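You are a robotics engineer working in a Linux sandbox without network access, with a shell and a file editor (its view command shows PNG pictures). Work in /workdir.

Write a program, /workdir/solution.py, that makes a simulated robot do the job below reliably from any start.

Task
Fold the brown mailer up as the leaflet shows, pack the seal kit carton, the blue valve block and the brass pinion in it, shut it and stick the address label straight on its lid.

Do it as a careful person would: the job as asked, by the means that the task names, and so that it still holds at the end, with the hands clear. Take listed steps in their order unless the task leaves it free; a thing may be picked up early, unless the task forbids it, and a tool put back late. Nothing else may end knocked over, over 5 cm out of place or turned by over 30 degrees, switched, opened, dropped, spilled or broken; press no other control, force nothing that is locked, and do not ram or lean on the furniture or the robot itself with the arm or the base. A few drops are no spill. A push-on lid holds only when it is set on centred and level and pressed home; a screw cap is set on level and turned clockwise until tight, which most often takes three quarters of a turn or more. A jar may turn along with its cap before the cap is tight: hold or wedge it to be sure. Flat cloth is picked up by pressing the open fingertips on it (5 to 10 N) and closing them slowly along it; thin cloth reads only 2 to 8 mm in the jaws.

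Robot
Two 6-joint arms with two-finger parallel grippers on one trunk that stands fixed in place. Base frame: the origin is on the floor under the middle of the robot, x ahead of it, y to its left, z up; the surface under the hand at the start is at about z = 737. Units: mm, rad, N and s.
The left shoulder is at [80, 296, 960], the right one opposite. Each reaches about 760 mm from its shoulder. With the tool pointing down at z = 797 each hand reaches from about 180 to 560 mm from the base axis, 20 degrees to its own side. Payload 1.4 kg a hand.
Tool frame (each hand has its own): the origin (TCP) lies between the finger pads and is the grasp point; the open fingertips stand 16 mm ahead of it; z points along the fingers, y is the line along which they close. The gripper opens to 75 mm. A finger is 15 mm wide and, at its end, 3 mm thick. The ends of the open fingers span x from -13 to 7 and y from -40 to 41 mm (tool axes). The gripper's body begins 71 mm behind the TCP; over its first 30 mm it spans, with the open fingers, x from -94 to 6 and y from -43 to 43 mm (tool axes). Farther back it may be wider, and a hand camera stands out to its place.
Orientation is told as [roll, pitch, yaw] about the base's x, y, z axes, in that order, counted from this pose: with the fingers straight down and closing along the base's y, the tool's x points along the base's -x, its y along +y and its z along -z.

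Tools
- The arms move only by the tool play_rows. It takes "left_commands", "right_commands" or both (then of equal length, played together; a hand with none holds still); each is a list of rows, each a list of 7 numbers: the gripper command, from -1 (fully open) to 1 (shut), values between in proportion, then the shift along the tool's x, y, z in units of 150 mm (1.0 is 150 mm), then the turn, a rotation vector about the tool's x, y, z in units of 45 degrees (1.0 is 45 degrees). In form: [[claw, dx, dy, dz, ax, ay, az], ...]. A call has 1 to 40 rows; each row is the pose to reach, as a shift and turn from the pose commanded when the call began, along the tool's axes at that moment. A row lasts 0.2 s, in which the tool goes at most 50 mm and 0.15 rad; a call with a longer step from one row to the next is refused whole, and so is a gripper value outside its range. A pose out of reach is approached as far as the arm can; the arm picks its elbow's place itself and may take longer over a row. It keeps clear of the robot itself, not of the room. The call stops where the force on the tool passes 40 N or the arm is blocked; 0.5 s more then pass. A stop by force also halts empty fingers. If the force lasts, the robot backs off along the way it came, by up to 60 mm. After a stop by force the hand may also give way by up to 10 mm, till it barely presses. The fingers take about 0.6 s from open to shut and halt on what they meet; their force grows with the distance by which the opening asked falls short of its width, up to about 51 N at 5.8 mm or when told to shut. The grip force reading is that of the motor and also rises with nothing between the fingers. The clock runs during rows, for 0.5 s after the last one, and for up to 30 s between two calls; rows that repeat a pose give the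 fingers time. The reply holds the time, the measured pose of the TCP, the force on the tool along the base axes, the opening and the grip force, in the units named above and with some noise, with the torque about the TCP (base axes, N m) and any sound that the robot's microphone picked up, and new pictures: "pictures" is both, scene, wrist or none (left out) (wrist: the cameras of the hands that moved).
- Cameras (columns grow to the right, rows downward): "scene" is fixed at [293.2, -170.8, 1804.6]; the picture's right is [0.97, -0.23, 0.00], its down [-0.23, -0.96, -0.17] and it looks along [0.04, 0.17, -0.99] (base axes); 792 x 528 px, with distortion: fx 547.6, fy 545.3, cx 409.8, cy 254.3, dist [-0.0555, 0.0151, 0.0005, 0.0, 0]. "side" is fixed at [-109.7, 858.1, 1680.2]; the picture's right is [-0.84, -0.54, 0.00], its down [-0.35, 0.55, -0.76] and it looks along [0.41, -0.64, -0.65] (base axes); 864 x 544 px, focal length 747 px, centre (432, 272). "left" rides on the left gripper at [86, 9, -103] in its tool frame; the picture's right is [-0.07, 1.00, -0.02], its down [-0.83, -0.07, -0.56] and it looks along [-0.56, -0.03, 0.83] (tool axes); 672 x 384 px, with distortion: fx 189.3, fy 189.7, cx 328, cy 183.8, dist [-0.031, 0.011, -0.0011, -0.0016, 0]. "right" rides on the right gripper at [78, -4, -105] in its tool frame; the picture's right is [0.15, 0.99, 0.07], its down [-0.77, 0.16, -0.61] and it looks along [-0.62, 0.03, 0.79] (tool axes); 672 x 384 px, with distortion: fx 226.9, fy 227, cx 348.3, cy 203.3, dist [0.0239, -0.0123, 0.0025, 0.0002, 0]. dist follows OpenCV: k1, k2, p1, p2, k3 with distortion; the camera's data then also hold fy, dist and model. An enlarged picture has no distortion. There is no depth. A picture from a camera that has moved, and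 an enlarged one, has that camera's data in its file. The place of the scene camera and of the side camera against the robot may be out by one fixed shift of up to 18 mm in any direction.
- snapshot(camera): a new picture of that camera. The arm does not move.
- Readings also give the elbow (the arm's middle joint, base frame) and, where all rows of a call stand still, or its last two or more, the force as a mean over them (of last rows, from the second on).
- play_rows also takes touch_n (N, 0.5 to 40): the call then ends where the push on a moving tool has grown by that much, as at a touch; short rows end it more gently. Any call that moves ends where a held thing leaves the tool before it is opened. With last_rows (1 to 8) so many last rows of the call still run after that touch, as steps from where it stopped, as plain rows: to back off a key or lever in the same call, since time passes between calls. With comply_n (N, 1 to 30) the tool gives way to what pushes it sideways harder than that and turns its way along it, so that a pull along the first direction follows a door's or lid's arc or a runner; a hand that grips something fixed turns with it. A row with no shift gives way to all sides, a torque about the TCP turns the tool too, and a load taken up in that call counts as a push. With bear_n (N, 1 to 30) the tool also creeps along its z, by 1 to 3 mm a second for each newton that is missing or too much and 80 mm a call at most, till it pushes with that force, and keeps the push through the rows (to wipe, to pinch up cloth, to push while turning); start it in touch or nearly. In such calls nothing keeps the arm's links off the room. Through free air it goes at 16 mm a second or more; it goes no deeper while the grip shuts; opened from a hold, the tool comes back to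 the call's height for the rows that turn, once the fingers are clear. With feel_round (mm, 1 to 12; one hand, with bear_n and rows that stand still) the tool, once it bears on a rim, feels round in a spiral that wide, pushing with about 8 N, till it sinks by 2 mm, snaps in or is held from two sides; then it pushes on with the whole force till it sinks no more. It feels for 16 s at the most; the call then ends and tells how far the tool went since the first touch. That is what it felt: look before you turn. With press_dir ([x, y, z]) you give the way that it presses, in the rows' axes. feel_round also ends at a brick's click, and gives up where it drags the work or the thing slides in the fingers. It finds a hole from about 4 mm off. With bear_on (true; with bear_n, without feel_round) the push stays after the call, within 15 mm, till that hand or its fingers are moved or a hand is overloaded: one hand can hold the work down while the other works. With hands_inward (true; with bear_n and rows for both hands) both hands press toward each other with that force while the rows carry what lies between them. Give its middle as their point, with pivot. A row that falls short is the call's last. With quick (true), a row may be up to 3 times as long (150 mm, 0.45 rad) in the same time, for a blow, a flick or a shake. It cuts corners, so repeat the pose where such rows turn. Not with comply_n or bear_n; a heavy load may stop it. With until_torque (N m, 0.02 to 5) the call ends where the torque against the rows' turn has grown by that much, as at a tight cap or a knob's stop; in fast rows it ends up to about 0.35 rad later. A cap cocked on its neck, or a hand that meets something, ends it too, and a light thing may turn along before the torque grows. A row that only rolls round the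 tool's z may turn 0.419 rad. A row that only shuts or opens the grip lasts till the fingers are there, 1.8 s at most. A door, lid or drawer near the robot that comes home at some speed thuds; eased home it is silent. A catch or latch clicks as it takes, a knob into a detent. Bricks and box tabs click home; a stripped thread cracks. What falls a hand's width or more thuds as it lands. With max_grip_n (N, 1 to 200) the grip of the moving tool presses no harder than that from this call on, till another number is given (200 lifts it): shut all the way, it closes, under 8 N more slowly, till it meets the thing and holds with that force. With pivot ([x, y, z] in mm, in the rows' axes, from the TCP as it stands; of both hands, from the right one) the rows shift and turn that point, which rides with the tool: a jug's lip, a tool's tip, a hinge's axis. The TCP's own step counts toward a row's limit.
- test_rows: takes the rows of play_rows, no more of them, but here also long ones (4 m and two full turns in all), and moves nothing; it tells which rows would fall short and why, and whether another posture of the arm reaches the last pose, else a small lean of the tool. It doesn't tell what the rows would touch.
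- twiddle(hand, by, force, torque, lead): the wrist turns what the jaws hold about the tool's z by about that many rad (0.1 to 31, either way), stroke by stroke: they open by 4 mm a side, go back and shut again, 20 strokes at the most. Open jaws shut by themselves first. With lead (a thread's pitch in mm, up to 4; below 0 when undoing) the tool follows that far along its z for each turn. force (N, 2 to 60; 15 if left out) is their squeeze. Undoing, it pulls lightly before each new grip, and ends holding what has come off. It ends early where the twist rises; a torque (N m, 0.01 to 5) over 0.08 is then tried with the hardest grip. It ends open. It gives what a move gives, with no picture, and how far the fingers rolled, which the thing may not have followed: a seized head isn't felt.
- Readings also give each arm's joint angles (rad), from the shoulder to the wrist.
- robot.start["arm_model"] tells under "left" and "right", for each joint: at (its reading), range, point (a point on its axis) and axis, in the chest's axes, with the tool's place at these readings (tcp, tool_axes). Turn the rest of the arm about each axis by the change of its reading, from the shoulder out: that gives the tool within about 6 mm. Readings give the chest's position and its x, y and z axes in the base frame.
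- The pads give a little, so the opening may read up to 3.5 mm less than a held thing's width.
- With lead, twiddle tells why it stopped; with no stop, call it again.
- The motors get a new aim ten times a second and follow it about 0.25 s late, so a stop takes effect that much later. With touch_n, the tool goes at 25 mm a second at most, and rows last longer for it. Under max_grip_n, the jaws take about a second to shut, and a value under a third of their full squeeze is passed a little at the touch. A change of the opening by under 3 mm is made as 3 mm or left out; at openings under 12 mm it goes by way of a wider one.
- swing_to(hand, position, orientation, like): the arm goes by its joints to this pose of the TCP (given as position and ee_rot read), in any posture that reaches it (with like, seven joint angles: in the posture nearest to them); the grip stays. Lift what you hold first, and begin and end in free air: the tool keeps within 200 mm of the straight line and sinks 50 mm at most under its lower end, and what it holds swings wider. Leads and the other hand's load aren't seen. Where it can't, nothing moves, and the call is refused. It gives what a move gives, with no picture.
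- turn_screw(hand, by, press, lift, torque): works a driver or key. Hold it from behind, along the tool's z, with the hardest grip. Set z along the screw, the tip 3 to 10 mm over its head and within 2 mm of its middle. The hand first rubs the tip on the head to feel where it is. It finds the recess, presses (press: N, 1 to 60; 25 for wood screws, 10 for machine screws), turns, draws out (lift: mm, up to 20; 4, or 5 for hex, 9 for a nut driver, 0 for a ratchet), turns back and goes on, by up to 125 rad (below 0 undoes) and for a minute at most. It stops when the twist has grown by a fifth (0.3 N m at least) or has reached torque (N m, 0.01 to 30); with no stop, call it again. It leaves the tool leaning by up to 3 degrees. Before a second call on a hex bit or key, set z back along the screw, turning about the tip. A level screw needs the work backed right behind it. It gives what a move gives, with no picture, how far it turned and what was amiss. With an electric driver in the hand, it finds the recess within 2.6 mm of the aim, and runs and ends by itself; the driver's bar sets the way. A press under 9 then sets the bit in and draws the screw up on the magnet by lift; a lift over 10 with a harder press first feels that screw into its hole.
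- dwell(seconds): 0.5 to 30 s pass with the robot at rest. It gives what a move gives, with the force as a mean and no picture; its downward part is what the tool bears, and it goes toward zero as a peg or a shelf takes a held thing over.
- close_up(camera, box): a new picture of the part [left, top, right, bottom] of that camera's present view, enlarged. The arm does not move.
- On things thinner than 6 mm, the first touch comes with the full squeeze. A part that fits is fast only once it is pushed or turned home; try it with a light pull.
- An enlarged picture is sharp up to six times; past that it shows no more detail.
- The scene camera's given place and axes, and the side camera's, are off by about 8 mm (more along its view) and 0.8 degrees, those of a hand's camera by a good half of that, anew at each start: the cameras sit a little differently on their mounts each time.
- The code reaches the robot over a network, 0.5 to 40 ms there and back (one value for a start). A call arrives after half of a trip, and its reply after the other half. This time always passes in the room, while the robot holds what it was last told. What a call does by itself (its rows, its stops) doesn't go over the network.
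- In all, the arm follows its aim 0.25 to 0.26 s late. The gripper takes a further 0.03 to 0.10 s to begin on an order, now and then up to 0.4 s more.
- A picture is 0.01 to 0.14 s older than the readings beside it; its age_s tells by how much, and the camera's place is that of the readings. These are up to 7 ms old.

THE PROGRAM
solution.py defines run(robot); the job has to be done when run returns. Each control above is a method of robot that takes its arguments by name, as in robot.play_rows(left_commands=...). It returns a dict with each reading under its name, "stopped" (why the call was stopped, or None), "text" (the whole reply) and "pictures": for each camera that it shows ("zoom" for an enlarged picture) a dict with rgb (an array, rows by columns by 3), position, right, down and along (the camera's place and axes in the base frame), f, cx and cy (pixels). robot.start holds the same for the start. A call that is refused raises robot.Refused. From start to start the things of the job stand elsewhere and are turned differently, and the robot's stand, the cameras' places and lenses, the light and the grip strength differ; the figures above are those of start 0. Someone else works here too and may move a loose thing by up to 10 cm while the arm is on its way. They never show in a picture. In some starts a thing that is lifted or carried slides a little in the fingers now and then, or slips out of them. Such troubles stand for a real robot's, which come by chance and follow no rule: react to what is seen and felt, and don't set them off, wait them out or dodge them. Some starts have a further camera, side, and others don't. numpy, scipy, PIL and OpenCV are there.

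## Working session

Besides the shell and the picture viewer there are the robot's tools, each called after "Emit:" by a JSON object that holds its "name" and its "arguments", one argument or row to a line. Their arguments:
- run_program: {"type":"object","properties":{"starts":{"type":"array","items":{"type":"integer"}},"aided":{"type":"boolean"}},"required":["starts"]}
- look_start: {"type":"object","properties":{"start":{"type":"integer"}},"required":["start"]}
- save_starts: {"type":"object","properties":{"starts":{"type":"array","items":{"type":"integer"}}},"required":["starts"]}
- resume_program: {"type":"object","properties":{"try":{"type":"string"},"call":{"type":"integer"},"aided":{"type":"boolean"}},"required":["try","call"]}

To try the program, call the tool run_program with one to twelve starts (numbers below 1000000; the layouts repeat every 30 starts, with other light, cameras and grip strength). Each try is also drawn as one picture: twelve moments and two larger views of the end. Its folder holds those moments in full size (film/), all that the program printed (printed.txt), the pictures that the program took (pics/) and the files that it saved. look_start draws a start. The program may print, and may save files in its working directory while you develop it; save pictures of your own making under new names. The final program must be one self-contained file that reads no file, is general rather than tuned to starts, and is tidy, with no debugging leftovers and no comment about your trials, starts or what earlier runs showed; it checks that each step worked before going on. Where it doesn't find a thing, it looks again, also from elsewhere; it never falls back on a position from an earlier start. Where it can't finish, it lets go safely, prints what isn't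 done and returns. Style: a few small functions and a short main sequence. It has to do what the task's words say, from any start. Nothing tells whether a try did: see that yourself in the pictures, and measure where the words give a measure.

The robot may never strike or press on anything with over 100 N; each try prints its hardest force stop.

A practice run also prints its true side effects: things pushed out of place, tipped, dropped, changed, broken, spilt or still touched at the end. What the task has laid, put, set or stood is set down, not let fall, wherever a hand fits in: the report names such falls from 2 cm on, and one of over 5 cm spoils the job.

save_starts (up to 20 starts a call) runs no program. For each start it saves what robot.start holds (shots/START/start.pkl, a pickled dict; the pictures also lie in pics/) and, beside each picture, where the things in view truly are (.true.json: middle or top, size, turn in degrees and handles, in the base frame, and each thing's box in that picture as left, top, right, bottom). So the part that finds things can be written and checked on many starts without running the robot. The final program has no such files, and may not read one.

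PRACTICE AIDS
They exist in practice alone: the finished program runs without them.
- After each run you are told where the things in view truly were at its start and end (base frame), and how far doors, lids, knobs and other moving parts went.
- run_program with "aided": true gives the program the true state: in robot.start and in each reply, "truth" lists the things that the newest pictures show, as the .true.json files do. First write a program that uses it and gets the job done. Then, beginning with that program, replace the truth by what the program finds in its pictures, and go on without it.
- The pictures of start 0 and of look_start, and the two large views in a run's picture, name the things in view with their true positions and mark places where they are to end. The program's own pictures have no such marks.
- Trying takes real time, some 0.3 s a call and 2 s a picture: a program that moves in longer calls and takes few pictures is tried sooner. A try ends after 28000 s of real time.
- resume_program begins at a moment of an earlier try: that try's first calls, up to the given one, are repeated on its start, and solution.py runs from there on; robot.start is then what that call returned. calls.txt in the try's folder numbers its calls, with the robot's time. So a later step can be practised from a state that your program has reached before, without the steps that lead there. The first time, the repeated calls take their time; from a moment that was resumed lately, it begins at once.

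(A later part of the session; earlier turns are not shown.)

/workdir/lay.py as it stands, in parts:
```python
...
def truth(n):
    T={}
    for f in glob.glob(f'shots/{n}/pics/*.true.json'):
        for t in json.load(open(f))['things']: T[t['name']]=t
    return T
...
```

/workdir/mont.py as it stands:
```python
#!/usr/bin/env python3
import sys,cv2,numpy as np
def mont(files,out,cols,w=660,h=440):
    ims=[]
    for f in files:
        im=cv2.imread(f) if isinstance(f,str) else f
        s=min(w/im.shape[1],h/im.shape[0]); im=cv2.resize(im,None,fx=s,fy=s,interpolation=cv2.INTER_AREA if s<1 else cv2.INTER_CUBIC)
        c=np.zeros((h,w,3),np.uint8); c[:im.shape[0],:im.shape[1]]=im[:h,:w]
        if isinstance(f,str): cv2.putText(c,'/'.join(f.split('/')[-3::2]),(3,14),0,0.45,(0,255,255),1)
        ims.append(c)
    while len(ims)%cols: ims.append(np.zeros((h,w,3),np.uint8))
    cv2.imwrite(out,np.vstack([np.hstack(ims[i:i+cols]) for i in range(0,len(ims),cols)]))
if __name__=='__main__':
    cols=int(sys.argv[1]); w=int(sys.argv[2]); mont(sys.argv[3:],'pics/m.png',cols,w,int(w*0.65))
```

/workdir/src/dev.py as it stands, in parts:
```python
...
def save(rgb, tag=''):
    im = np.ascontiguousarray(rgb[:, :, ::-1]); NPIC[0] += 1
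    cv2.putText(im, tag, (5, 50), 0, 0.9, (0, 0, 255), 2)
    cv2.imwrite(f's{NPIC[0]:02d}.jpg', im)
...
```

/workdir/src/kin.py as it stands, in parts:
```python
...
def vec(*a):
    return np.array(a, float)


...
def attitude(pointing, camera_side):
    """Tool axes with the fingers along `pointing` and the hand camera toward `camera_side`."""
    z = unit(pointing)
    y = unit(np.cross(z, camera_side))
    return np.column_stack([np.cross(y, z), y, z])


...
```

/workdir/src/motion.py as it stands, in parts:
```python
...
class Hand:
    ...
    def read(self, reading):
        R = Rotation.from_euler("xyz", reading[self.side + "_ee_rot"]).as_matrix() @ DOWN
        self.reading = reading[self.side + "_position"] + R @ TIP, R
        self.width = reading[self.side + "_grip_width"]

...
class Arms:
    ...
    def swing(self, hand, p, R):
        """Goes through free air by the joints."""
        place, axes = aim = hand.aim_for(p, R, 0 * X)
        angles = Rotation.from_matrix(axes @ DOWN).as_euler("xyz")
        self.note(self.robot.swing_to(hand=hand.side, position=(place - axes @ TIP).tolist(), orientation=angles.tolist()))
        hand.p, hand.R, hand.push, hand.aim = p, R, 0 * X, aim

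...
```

```bash
cd /workdir && python3 lay.py && cp pics/m.png pics/lay.png && cat shots/0/pics/000_scene.true.json | head -c 3500; ./mont.py 4 480 $(for i in 0 1 2 3 4 5 6 7 8 9 10 11; do echo shots/$i/pics/000_scene.png; done)
```

```text
{"time_s": 0.0, "things": [{"name": "brown mailer", "centre": [382.0, 15.0, 739.0], "size": [216.0, 133.0, 3.0], "yaw": -96.0, "tilt": 0, "foot_top_z": [737.0, 740.0], "box": [398, 184, 479, 299]}, {"name": "seal kit carton", "centre": [328.0, 345.0, 746.0], "size": [71.0, 46.0, 17.0], "yaw": 45.0, "tilt": 0, "foot_top_z": [737.0, 754.0], "box": [355, 76, 389, 115]}, {"name": "brown mailer inside", "top": [386.0, 15.0, 740.0], "size": [172.0, 106.0], "yaw": -96.0}, {"name": "blue valve block", "centre": [481.0, 296.0, 745.0], "size": [71.0, 34.0, 16.0], "yaw": -13.0, "tilt": 0, "foot_top_z": [737.0, 754.0], "box": [434, 91, 469, 110]}, {"name": "brass pinion", "centre": [250.0, 260.0, 745.0], "size": [35.0, 35.0, 16.0], "yaw": 61.0, "tilt": 0, "foot_top_z": [737.0, 753.0], "box": [337, 130, 355, 149]}, {"name": "address label", "centre": [371.0, -345.0, 812.0], "size": [64.0, 96.0, 0.0], "yaw": -84.0, "tilt": 0, "foot_top_z": [811.0, 813.0], "box": [450, 403, 514, 457]}, {"name": "label feeder", "centre": [406.0, -342.0, 775.0], "size": [120.0, 118.0, 75.0], "yaw": -84.0, "tilt": 0, "foot_top_z": [737.0, 812.0], "box": [459, 377, 544, 463]}, {"name": "brown mailer left front ear", "centre": [297.0, 161.0, 739.0], "handles": [[303.0, 185.0, 739.0]], "moves": "turns", "axis": [0.99, -0.11, 0.0], "pivot": [291.0, 131.0, 739.0], "now": -0.0, "shut_open": [90.0, 0.0], "box": [362, 164, 397, 197]}, {"name": "brown mailer left inner wall", "centre": [408.0, 238.0, 739.0], "handles": [[411.0, 266.0, 739.0]], "moves": "turns", "axis": [0.99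, -0.11, 0.0], "pivot": [404.0, 202.0, 739.0], "now": 0.0, "shut_open": [90.0, 0.0], "box": [392, 114, 457, 154]}, {"name": "brown mailer left wall top", "centre": [403.0, 199.0, 739.0], "moves": "turns", "axis": [0.99, -0.11, 0.0], "pivot": [403.0, 196.0, 739.0], "now": 0.0, "shut_open": [90.0, 0.0], "box": [395, 147, 457, 157]}, {"name": "brown mailer left outer wall", "centre": [399.0, 160.0, 739.0], "moves": "turns", "axis": [0.99, -0.11, 0.0], "pivot": [395.0, 123.0, 739.0], "now": 0.0, "shut_open": [90.0, 0.0], "box": [393, 149, 464, 192]}, {"name": "brown mailer right inner wall", "centre": [357.0, -207.0, 739.0], "handles": [[354.0, -235.0, 739.0]], "moves": "turns", "axis": [-0.99, 0.11, 0.0], "pivot": [361.0, -171.0, 739.0], "now": 0.0, "shut_open": [90.0, 0.0], "box": [417, 331, 487, 377]}, {"name": "brown mailer right wall top", "centre": [362.0, -168.0, 739.0], "moves": "turns", "axis": [-0.99, 0.11, 0.0], "pivot": [362.0, -165.0, 739.0], "now": 0.0, "shut_open": [90.0, 0.0], "box": [417, 328, 483, 339]}, {"name": "brown mailer front wall", "centre": [280.0, 27.0, 739.0], "moves": "turns", "axis": [0.11, 0.99, 0.0], "pivot": [316.0, 23.0, 739.0], "now": 0.0, "shut_open": [90.0, 0.0], "box": [362, 193, 411, 301]}, {"name": "brown mailer left back ear", "centre": [499.0, 138.0, 739.0], "handles": [[497.0, 163.0, 739.0]], "moves": "turns", "axis": [0.99, -0.11, 0.0], "pivot": [497.0, 108.0, 739.0], "now": 0.0, "shut_open": [90.0, 0.0], "box": [461, 154, 499, 186]}, {"name": "brown mailer right outer wall", "centre": [366.0, -129.0, 739.0], "moves": "turns", "axis": [-0.99, 0.11, 0.0], "pivot": [370.0, -92.0, 739.0], "now": -0.0, "shut_open": [90.0, 0.0], "box": [410, 290, 485, 337]}]}
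```

View /workdir/pics/lay.png

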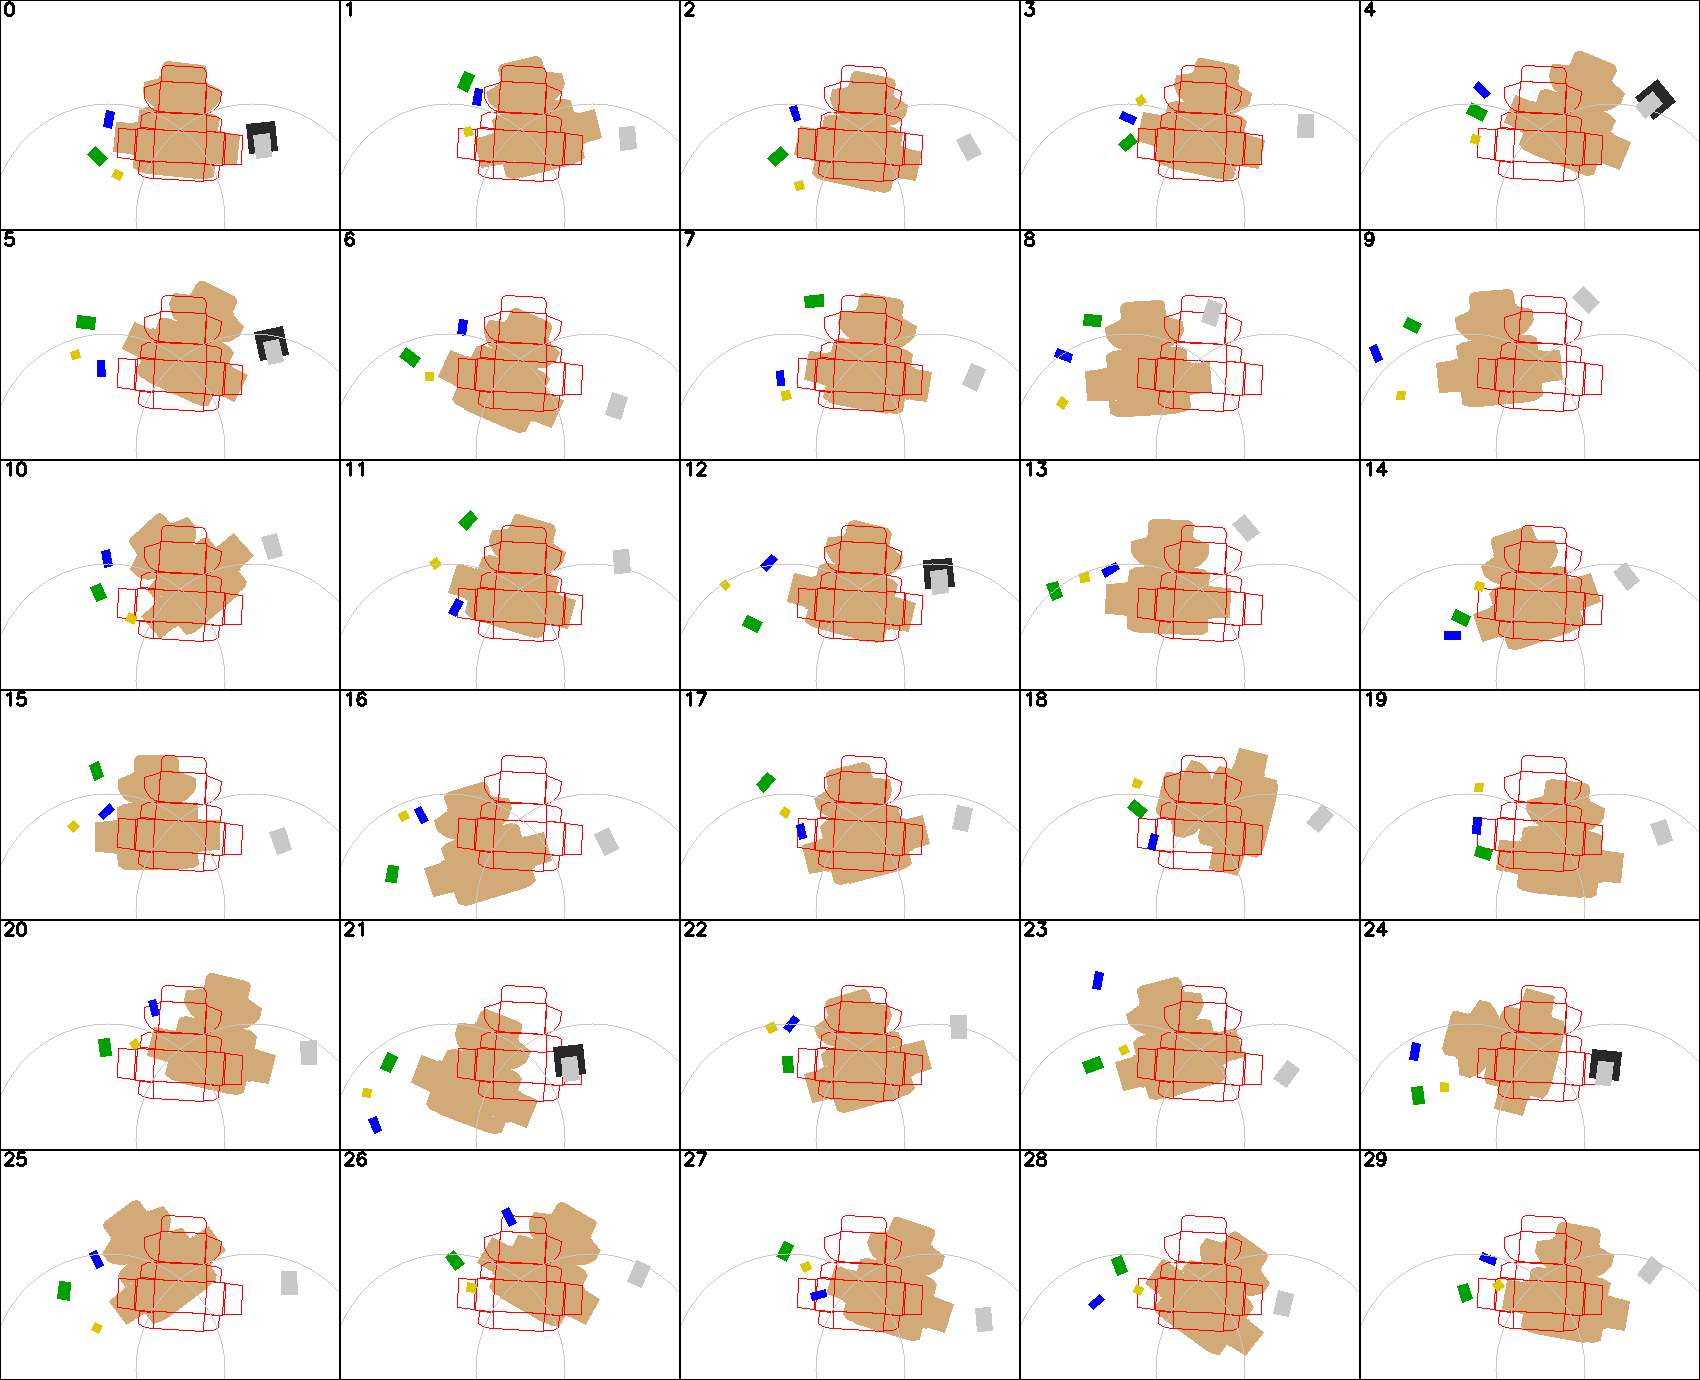

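View /workdir/pics/m.png

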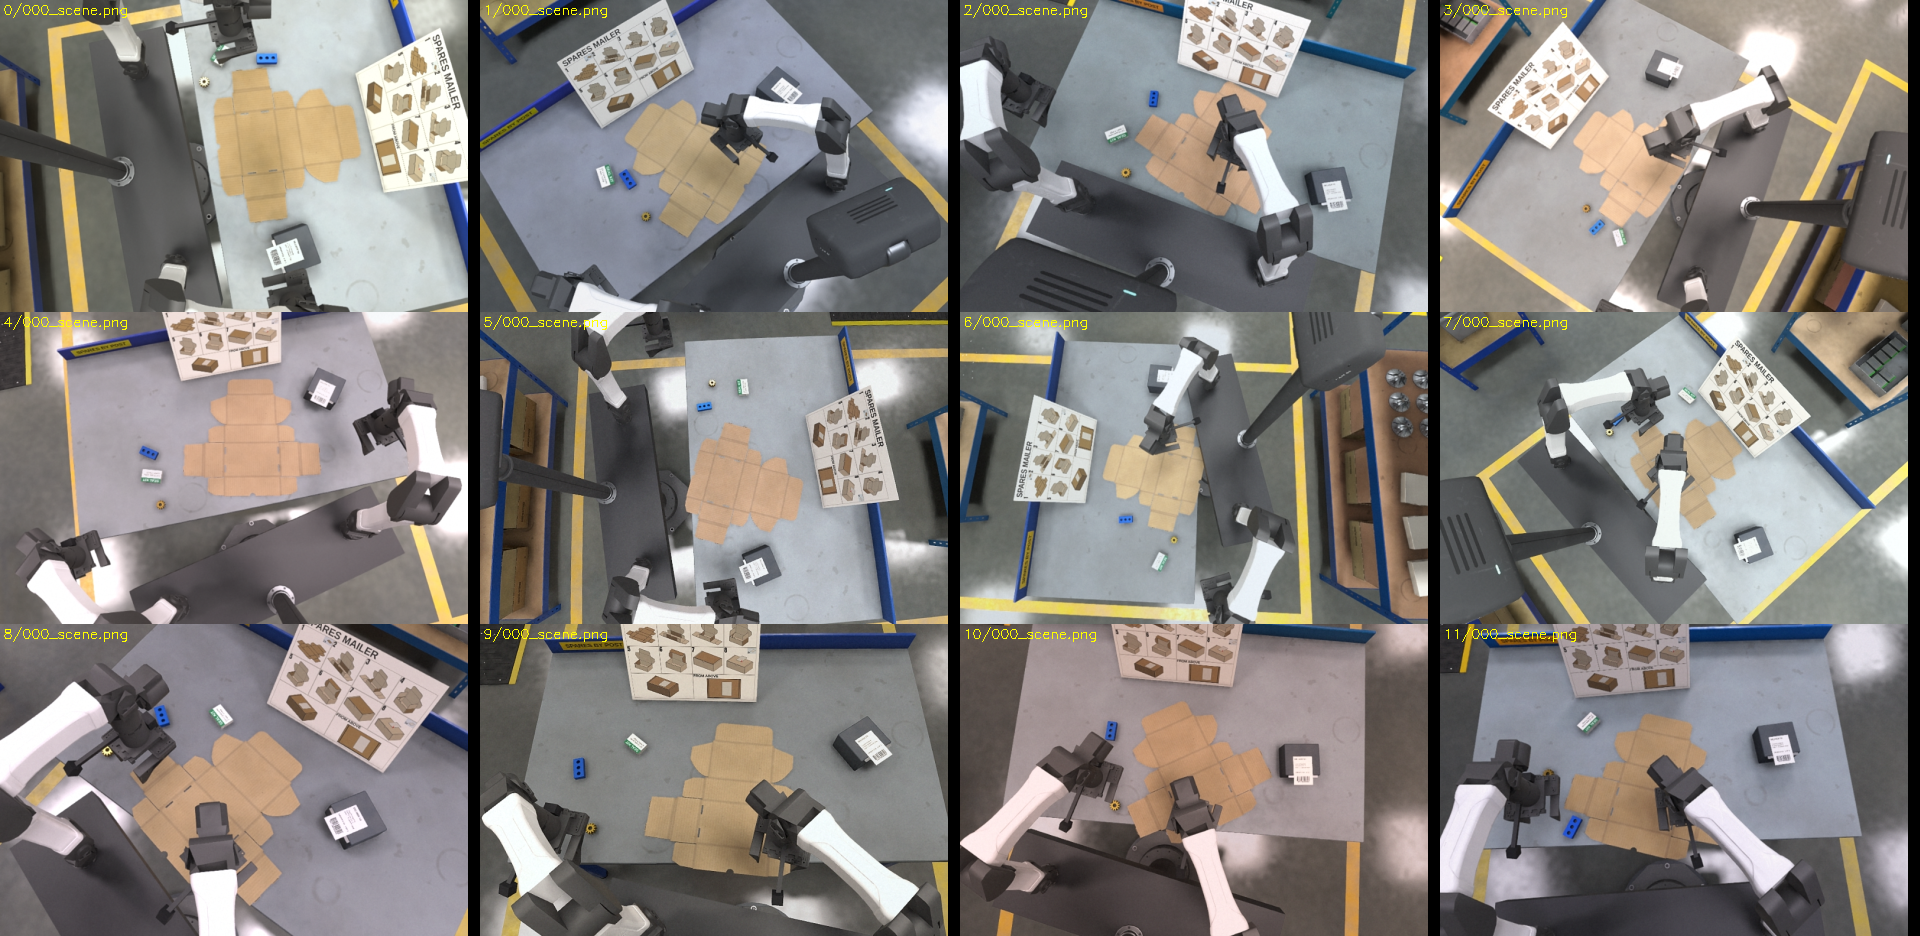

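```bash
cd /workdir && python3 - <<'E'
exec(open('lay.py').read().split("if __name__")[0])
import pickle
for n in range(0,40,2):
    T=truth(n); s=pickle.load(open(f'shots/{n}/start.pkl','rb')); c=s['pictures']['scene']
    g=lambda k:T[k]['size'] if k in T else None
    print(n,np.round(c['position']),c['rgb'].shape[:2],round(c['f']),T['brown mailer']['size'],T['brown mailer']['foot_top_z'][0],T['address label']['centre'][2]-T['brown mailer']['foot_top_z'][0],g('address label'),g('label feeder'),g('seal kit carton'),g('blue valve block'),g('brass pinion'))
E
cat > exp/g.py <<'E'

def gather(A):
    for h in A.hands: A.swing(h,vec(0,540*h.sign,960),attitude(-Z,-Y*h.sign))
    r=A.robot.snapshot(camera='scene')
    pickle.dump(dict(pic=r['pictures']['scene'],truth=TRUTH),open('d.pkl','wb')); save(r['pictures']['scene']['rgb'])
RETRUE=False
STAGES=[('gather',gather)]
E
./mk exp/g.py
```

```text
0 [ 293. -171. 1805.] (528, 792) 548 [216.0, 133.0, 3.0] 737.0 75.0 [64.0, 96.0, 0.0] [120.0, 118.0, 75.0] [71.0, 46.0, 17.0] [71.0, 34.0, 16.0] [35.0, 35.0, 16.0]
2 [  99.  -97. 1826.] (528, 792) 512 [216.0, 133.0, 3.0] 743.0 75.0 [64.0, 96.0, 0.0] None [75.0, 48.0, 15.0] [62.0, 30.0, 17.0] [35.0, 35.0, 17.0]
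4 [ 213.   45. 1850.] (528, 792) 501 [216.0, 133.0, 3.0] 748.0 75.0 [64.0, 96.0, 0.0] [120.0, 118.0, 75.0] [74.0, 48.0, 17.0] [67.0, 33.0, 15.0] [34.0, 34.0, 17.0]
6 [ 273.  212. 1862.] (528, 792) 386 [216.0, 133.0, 3.0] 738.0 75.0 [64.0, 96.0, 0.0] None [73.0, 47.0, 17.0] [64.0, 31.0, 17.0] [34.0, 34.0, 16.0]
8 [ 265.  -62. 1770.] (528, 792) 615 [216.0, 133.0, 3.0] 739.0 75.0 [64.0, 96.0, 0.0] None [71.0, 45.0, 15.0] [70.0, 34.0, 16.0] [37.0, 37.0, 16.0]
10 [ 384.  -70. 1792.] (528, 792) 491 [216.0, 133.0, 3.0] 739.0 75.0 [64.0, 96.0, 0.0] None [67.0, 43.0, 15.0] [68.0, 33.0, 16.0] [37.0, 37.0, 17.0]
12 [ 231.   63. 1852.] (528, 792) 557 [216.0, 133.0, 3.0] 739.0 75.0 [64.0, 96.0, 0.0] [120.0, 118.0, 75.0] [70.0, 45.0, 16.0] [67.0, 32.0, 16.0] [34.0, 34.0, 16.0]
14 [ 547.   89. 1826.] (528, 792) 433 [216.0, 133.0, 3.0] 741.0 75.0 [64.0, 96.0, 0.0] None [69.0, 44.0, 17.0] [68.0, 33.0, 16.0] [37.0, 37.0, 16.0]
16 [ 491.  303. 2263.] (528, 792) 681 [216.0, 133.0, 3.0] 747.0 75.0 [64.0, 96.0, 0.0] None [67.0, 43.0, 15.0] [65.0, 31.0, 17.0] [35.0, 35.0, 17.0]
18 [ 676.  -42. 2162.] (528, 792) 653 [216.0, 133.0, 3.0] 738.0 75.0 [64.0, 96.0, 0.0] None [71.0, 45.0, 15.0] [65.0, 32.0, 15.0] [33.0, 33.0, 16.0]
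20 [ 280.  313. 2192.] (528, 792) 640 [216.0, 133.0, 3.0] 737.0 75.0 [64.0, 96.0, 0.0] None [72.0, 46.0, 16.0] [63.0, 31.0, 16.0] [33.0, 33.0, 16.0]
22 [  80.   78. 1797.] (528, 792) 591 [216.0, 133.0, 3.0] 746.0 75.0 [64.0, 96.0, 0.0] None [65.0, 42.0, 17.0] [68.0, 33.0, 16.0] [37.0, 37.0, 16.0]
24 [ 245. -196. 1802.] (528, 792) 456 [216.0, 133.0, 3.0] 740.0 75.0 [64.0, 96.0, 0.0] [120.0, 118.0, 75.0] [71.0, 46.0, 16.0] [70.0, 34.0, 16.0] [34.0, 34.0, 15.0]
26 [ 172.   80. 1828.] (528, 792) 450 [216.0, 133.0, 3.0] 735.0 75.0 [64.0, 96.0, 0.0] None [71.0, 46.0, 16.0] [70.0, 34.0, 16.0] [36.0, 36.0, 16.0]
28 [ 296.  279. 1770.] (528, 792) 441 [216.0, 133.0, 3.0] 734.0 75.0 [64.0, 96.0, 0.0] None [70.0, 45.0, 16.0] [61.0, 30.0, 17.0] [32.0, 32.0, 15.0]
30 [ 153. -153. 1770.] (528, 792) 450 [216.0, 133.0, 3.0] 737.0 75.0 [64.0, 96.0, 0.0] None [71.0, 46.0, 17.0] [71.0, 34.0, 16.0] [35.0, 35.0, 16.0]
32 [ 197. -122. 1827.] (528, 792) 409 [216.0, 133.0, 3.0] 743.0 75.0 [64.0, 96.0, 0.0] None [75.0, 48.0, 15.0] [62.0, 30.0, 17.0] [35.0, 35.0, 17.0]
34 [ 228.  150. 2199.] (528, 792) 674 [216.0, 133.0, 3.0] 748.0 75.0 [64.0, 96.0, 0.0] None [74.0, 48.0, 17.0] [67.0, 33.0, 15.0] [34.0, 34.0, 17.0]
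36 [ 262.   64. 1863.] (528, 792) 354 [216.0, 133.0, 3.0] 738.0 75.0 [64.0, 96.0, 0.0] None [73.0, 47.0, 17.0] [64.0, 31.0, 17.0] [34.0, 34.0, 16.0]
38 [ 394.  -47. 1791.] (528, 792) 565 [216.0, 133.0, 3.0] 739.0 75.0 [64.0, 96.0, 0.0] None [71.0, 45.0, 15.0] [70.0, 34.0, 16.0] [37.0, 37.0, 16.0]
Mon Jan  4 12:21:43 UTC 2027
```

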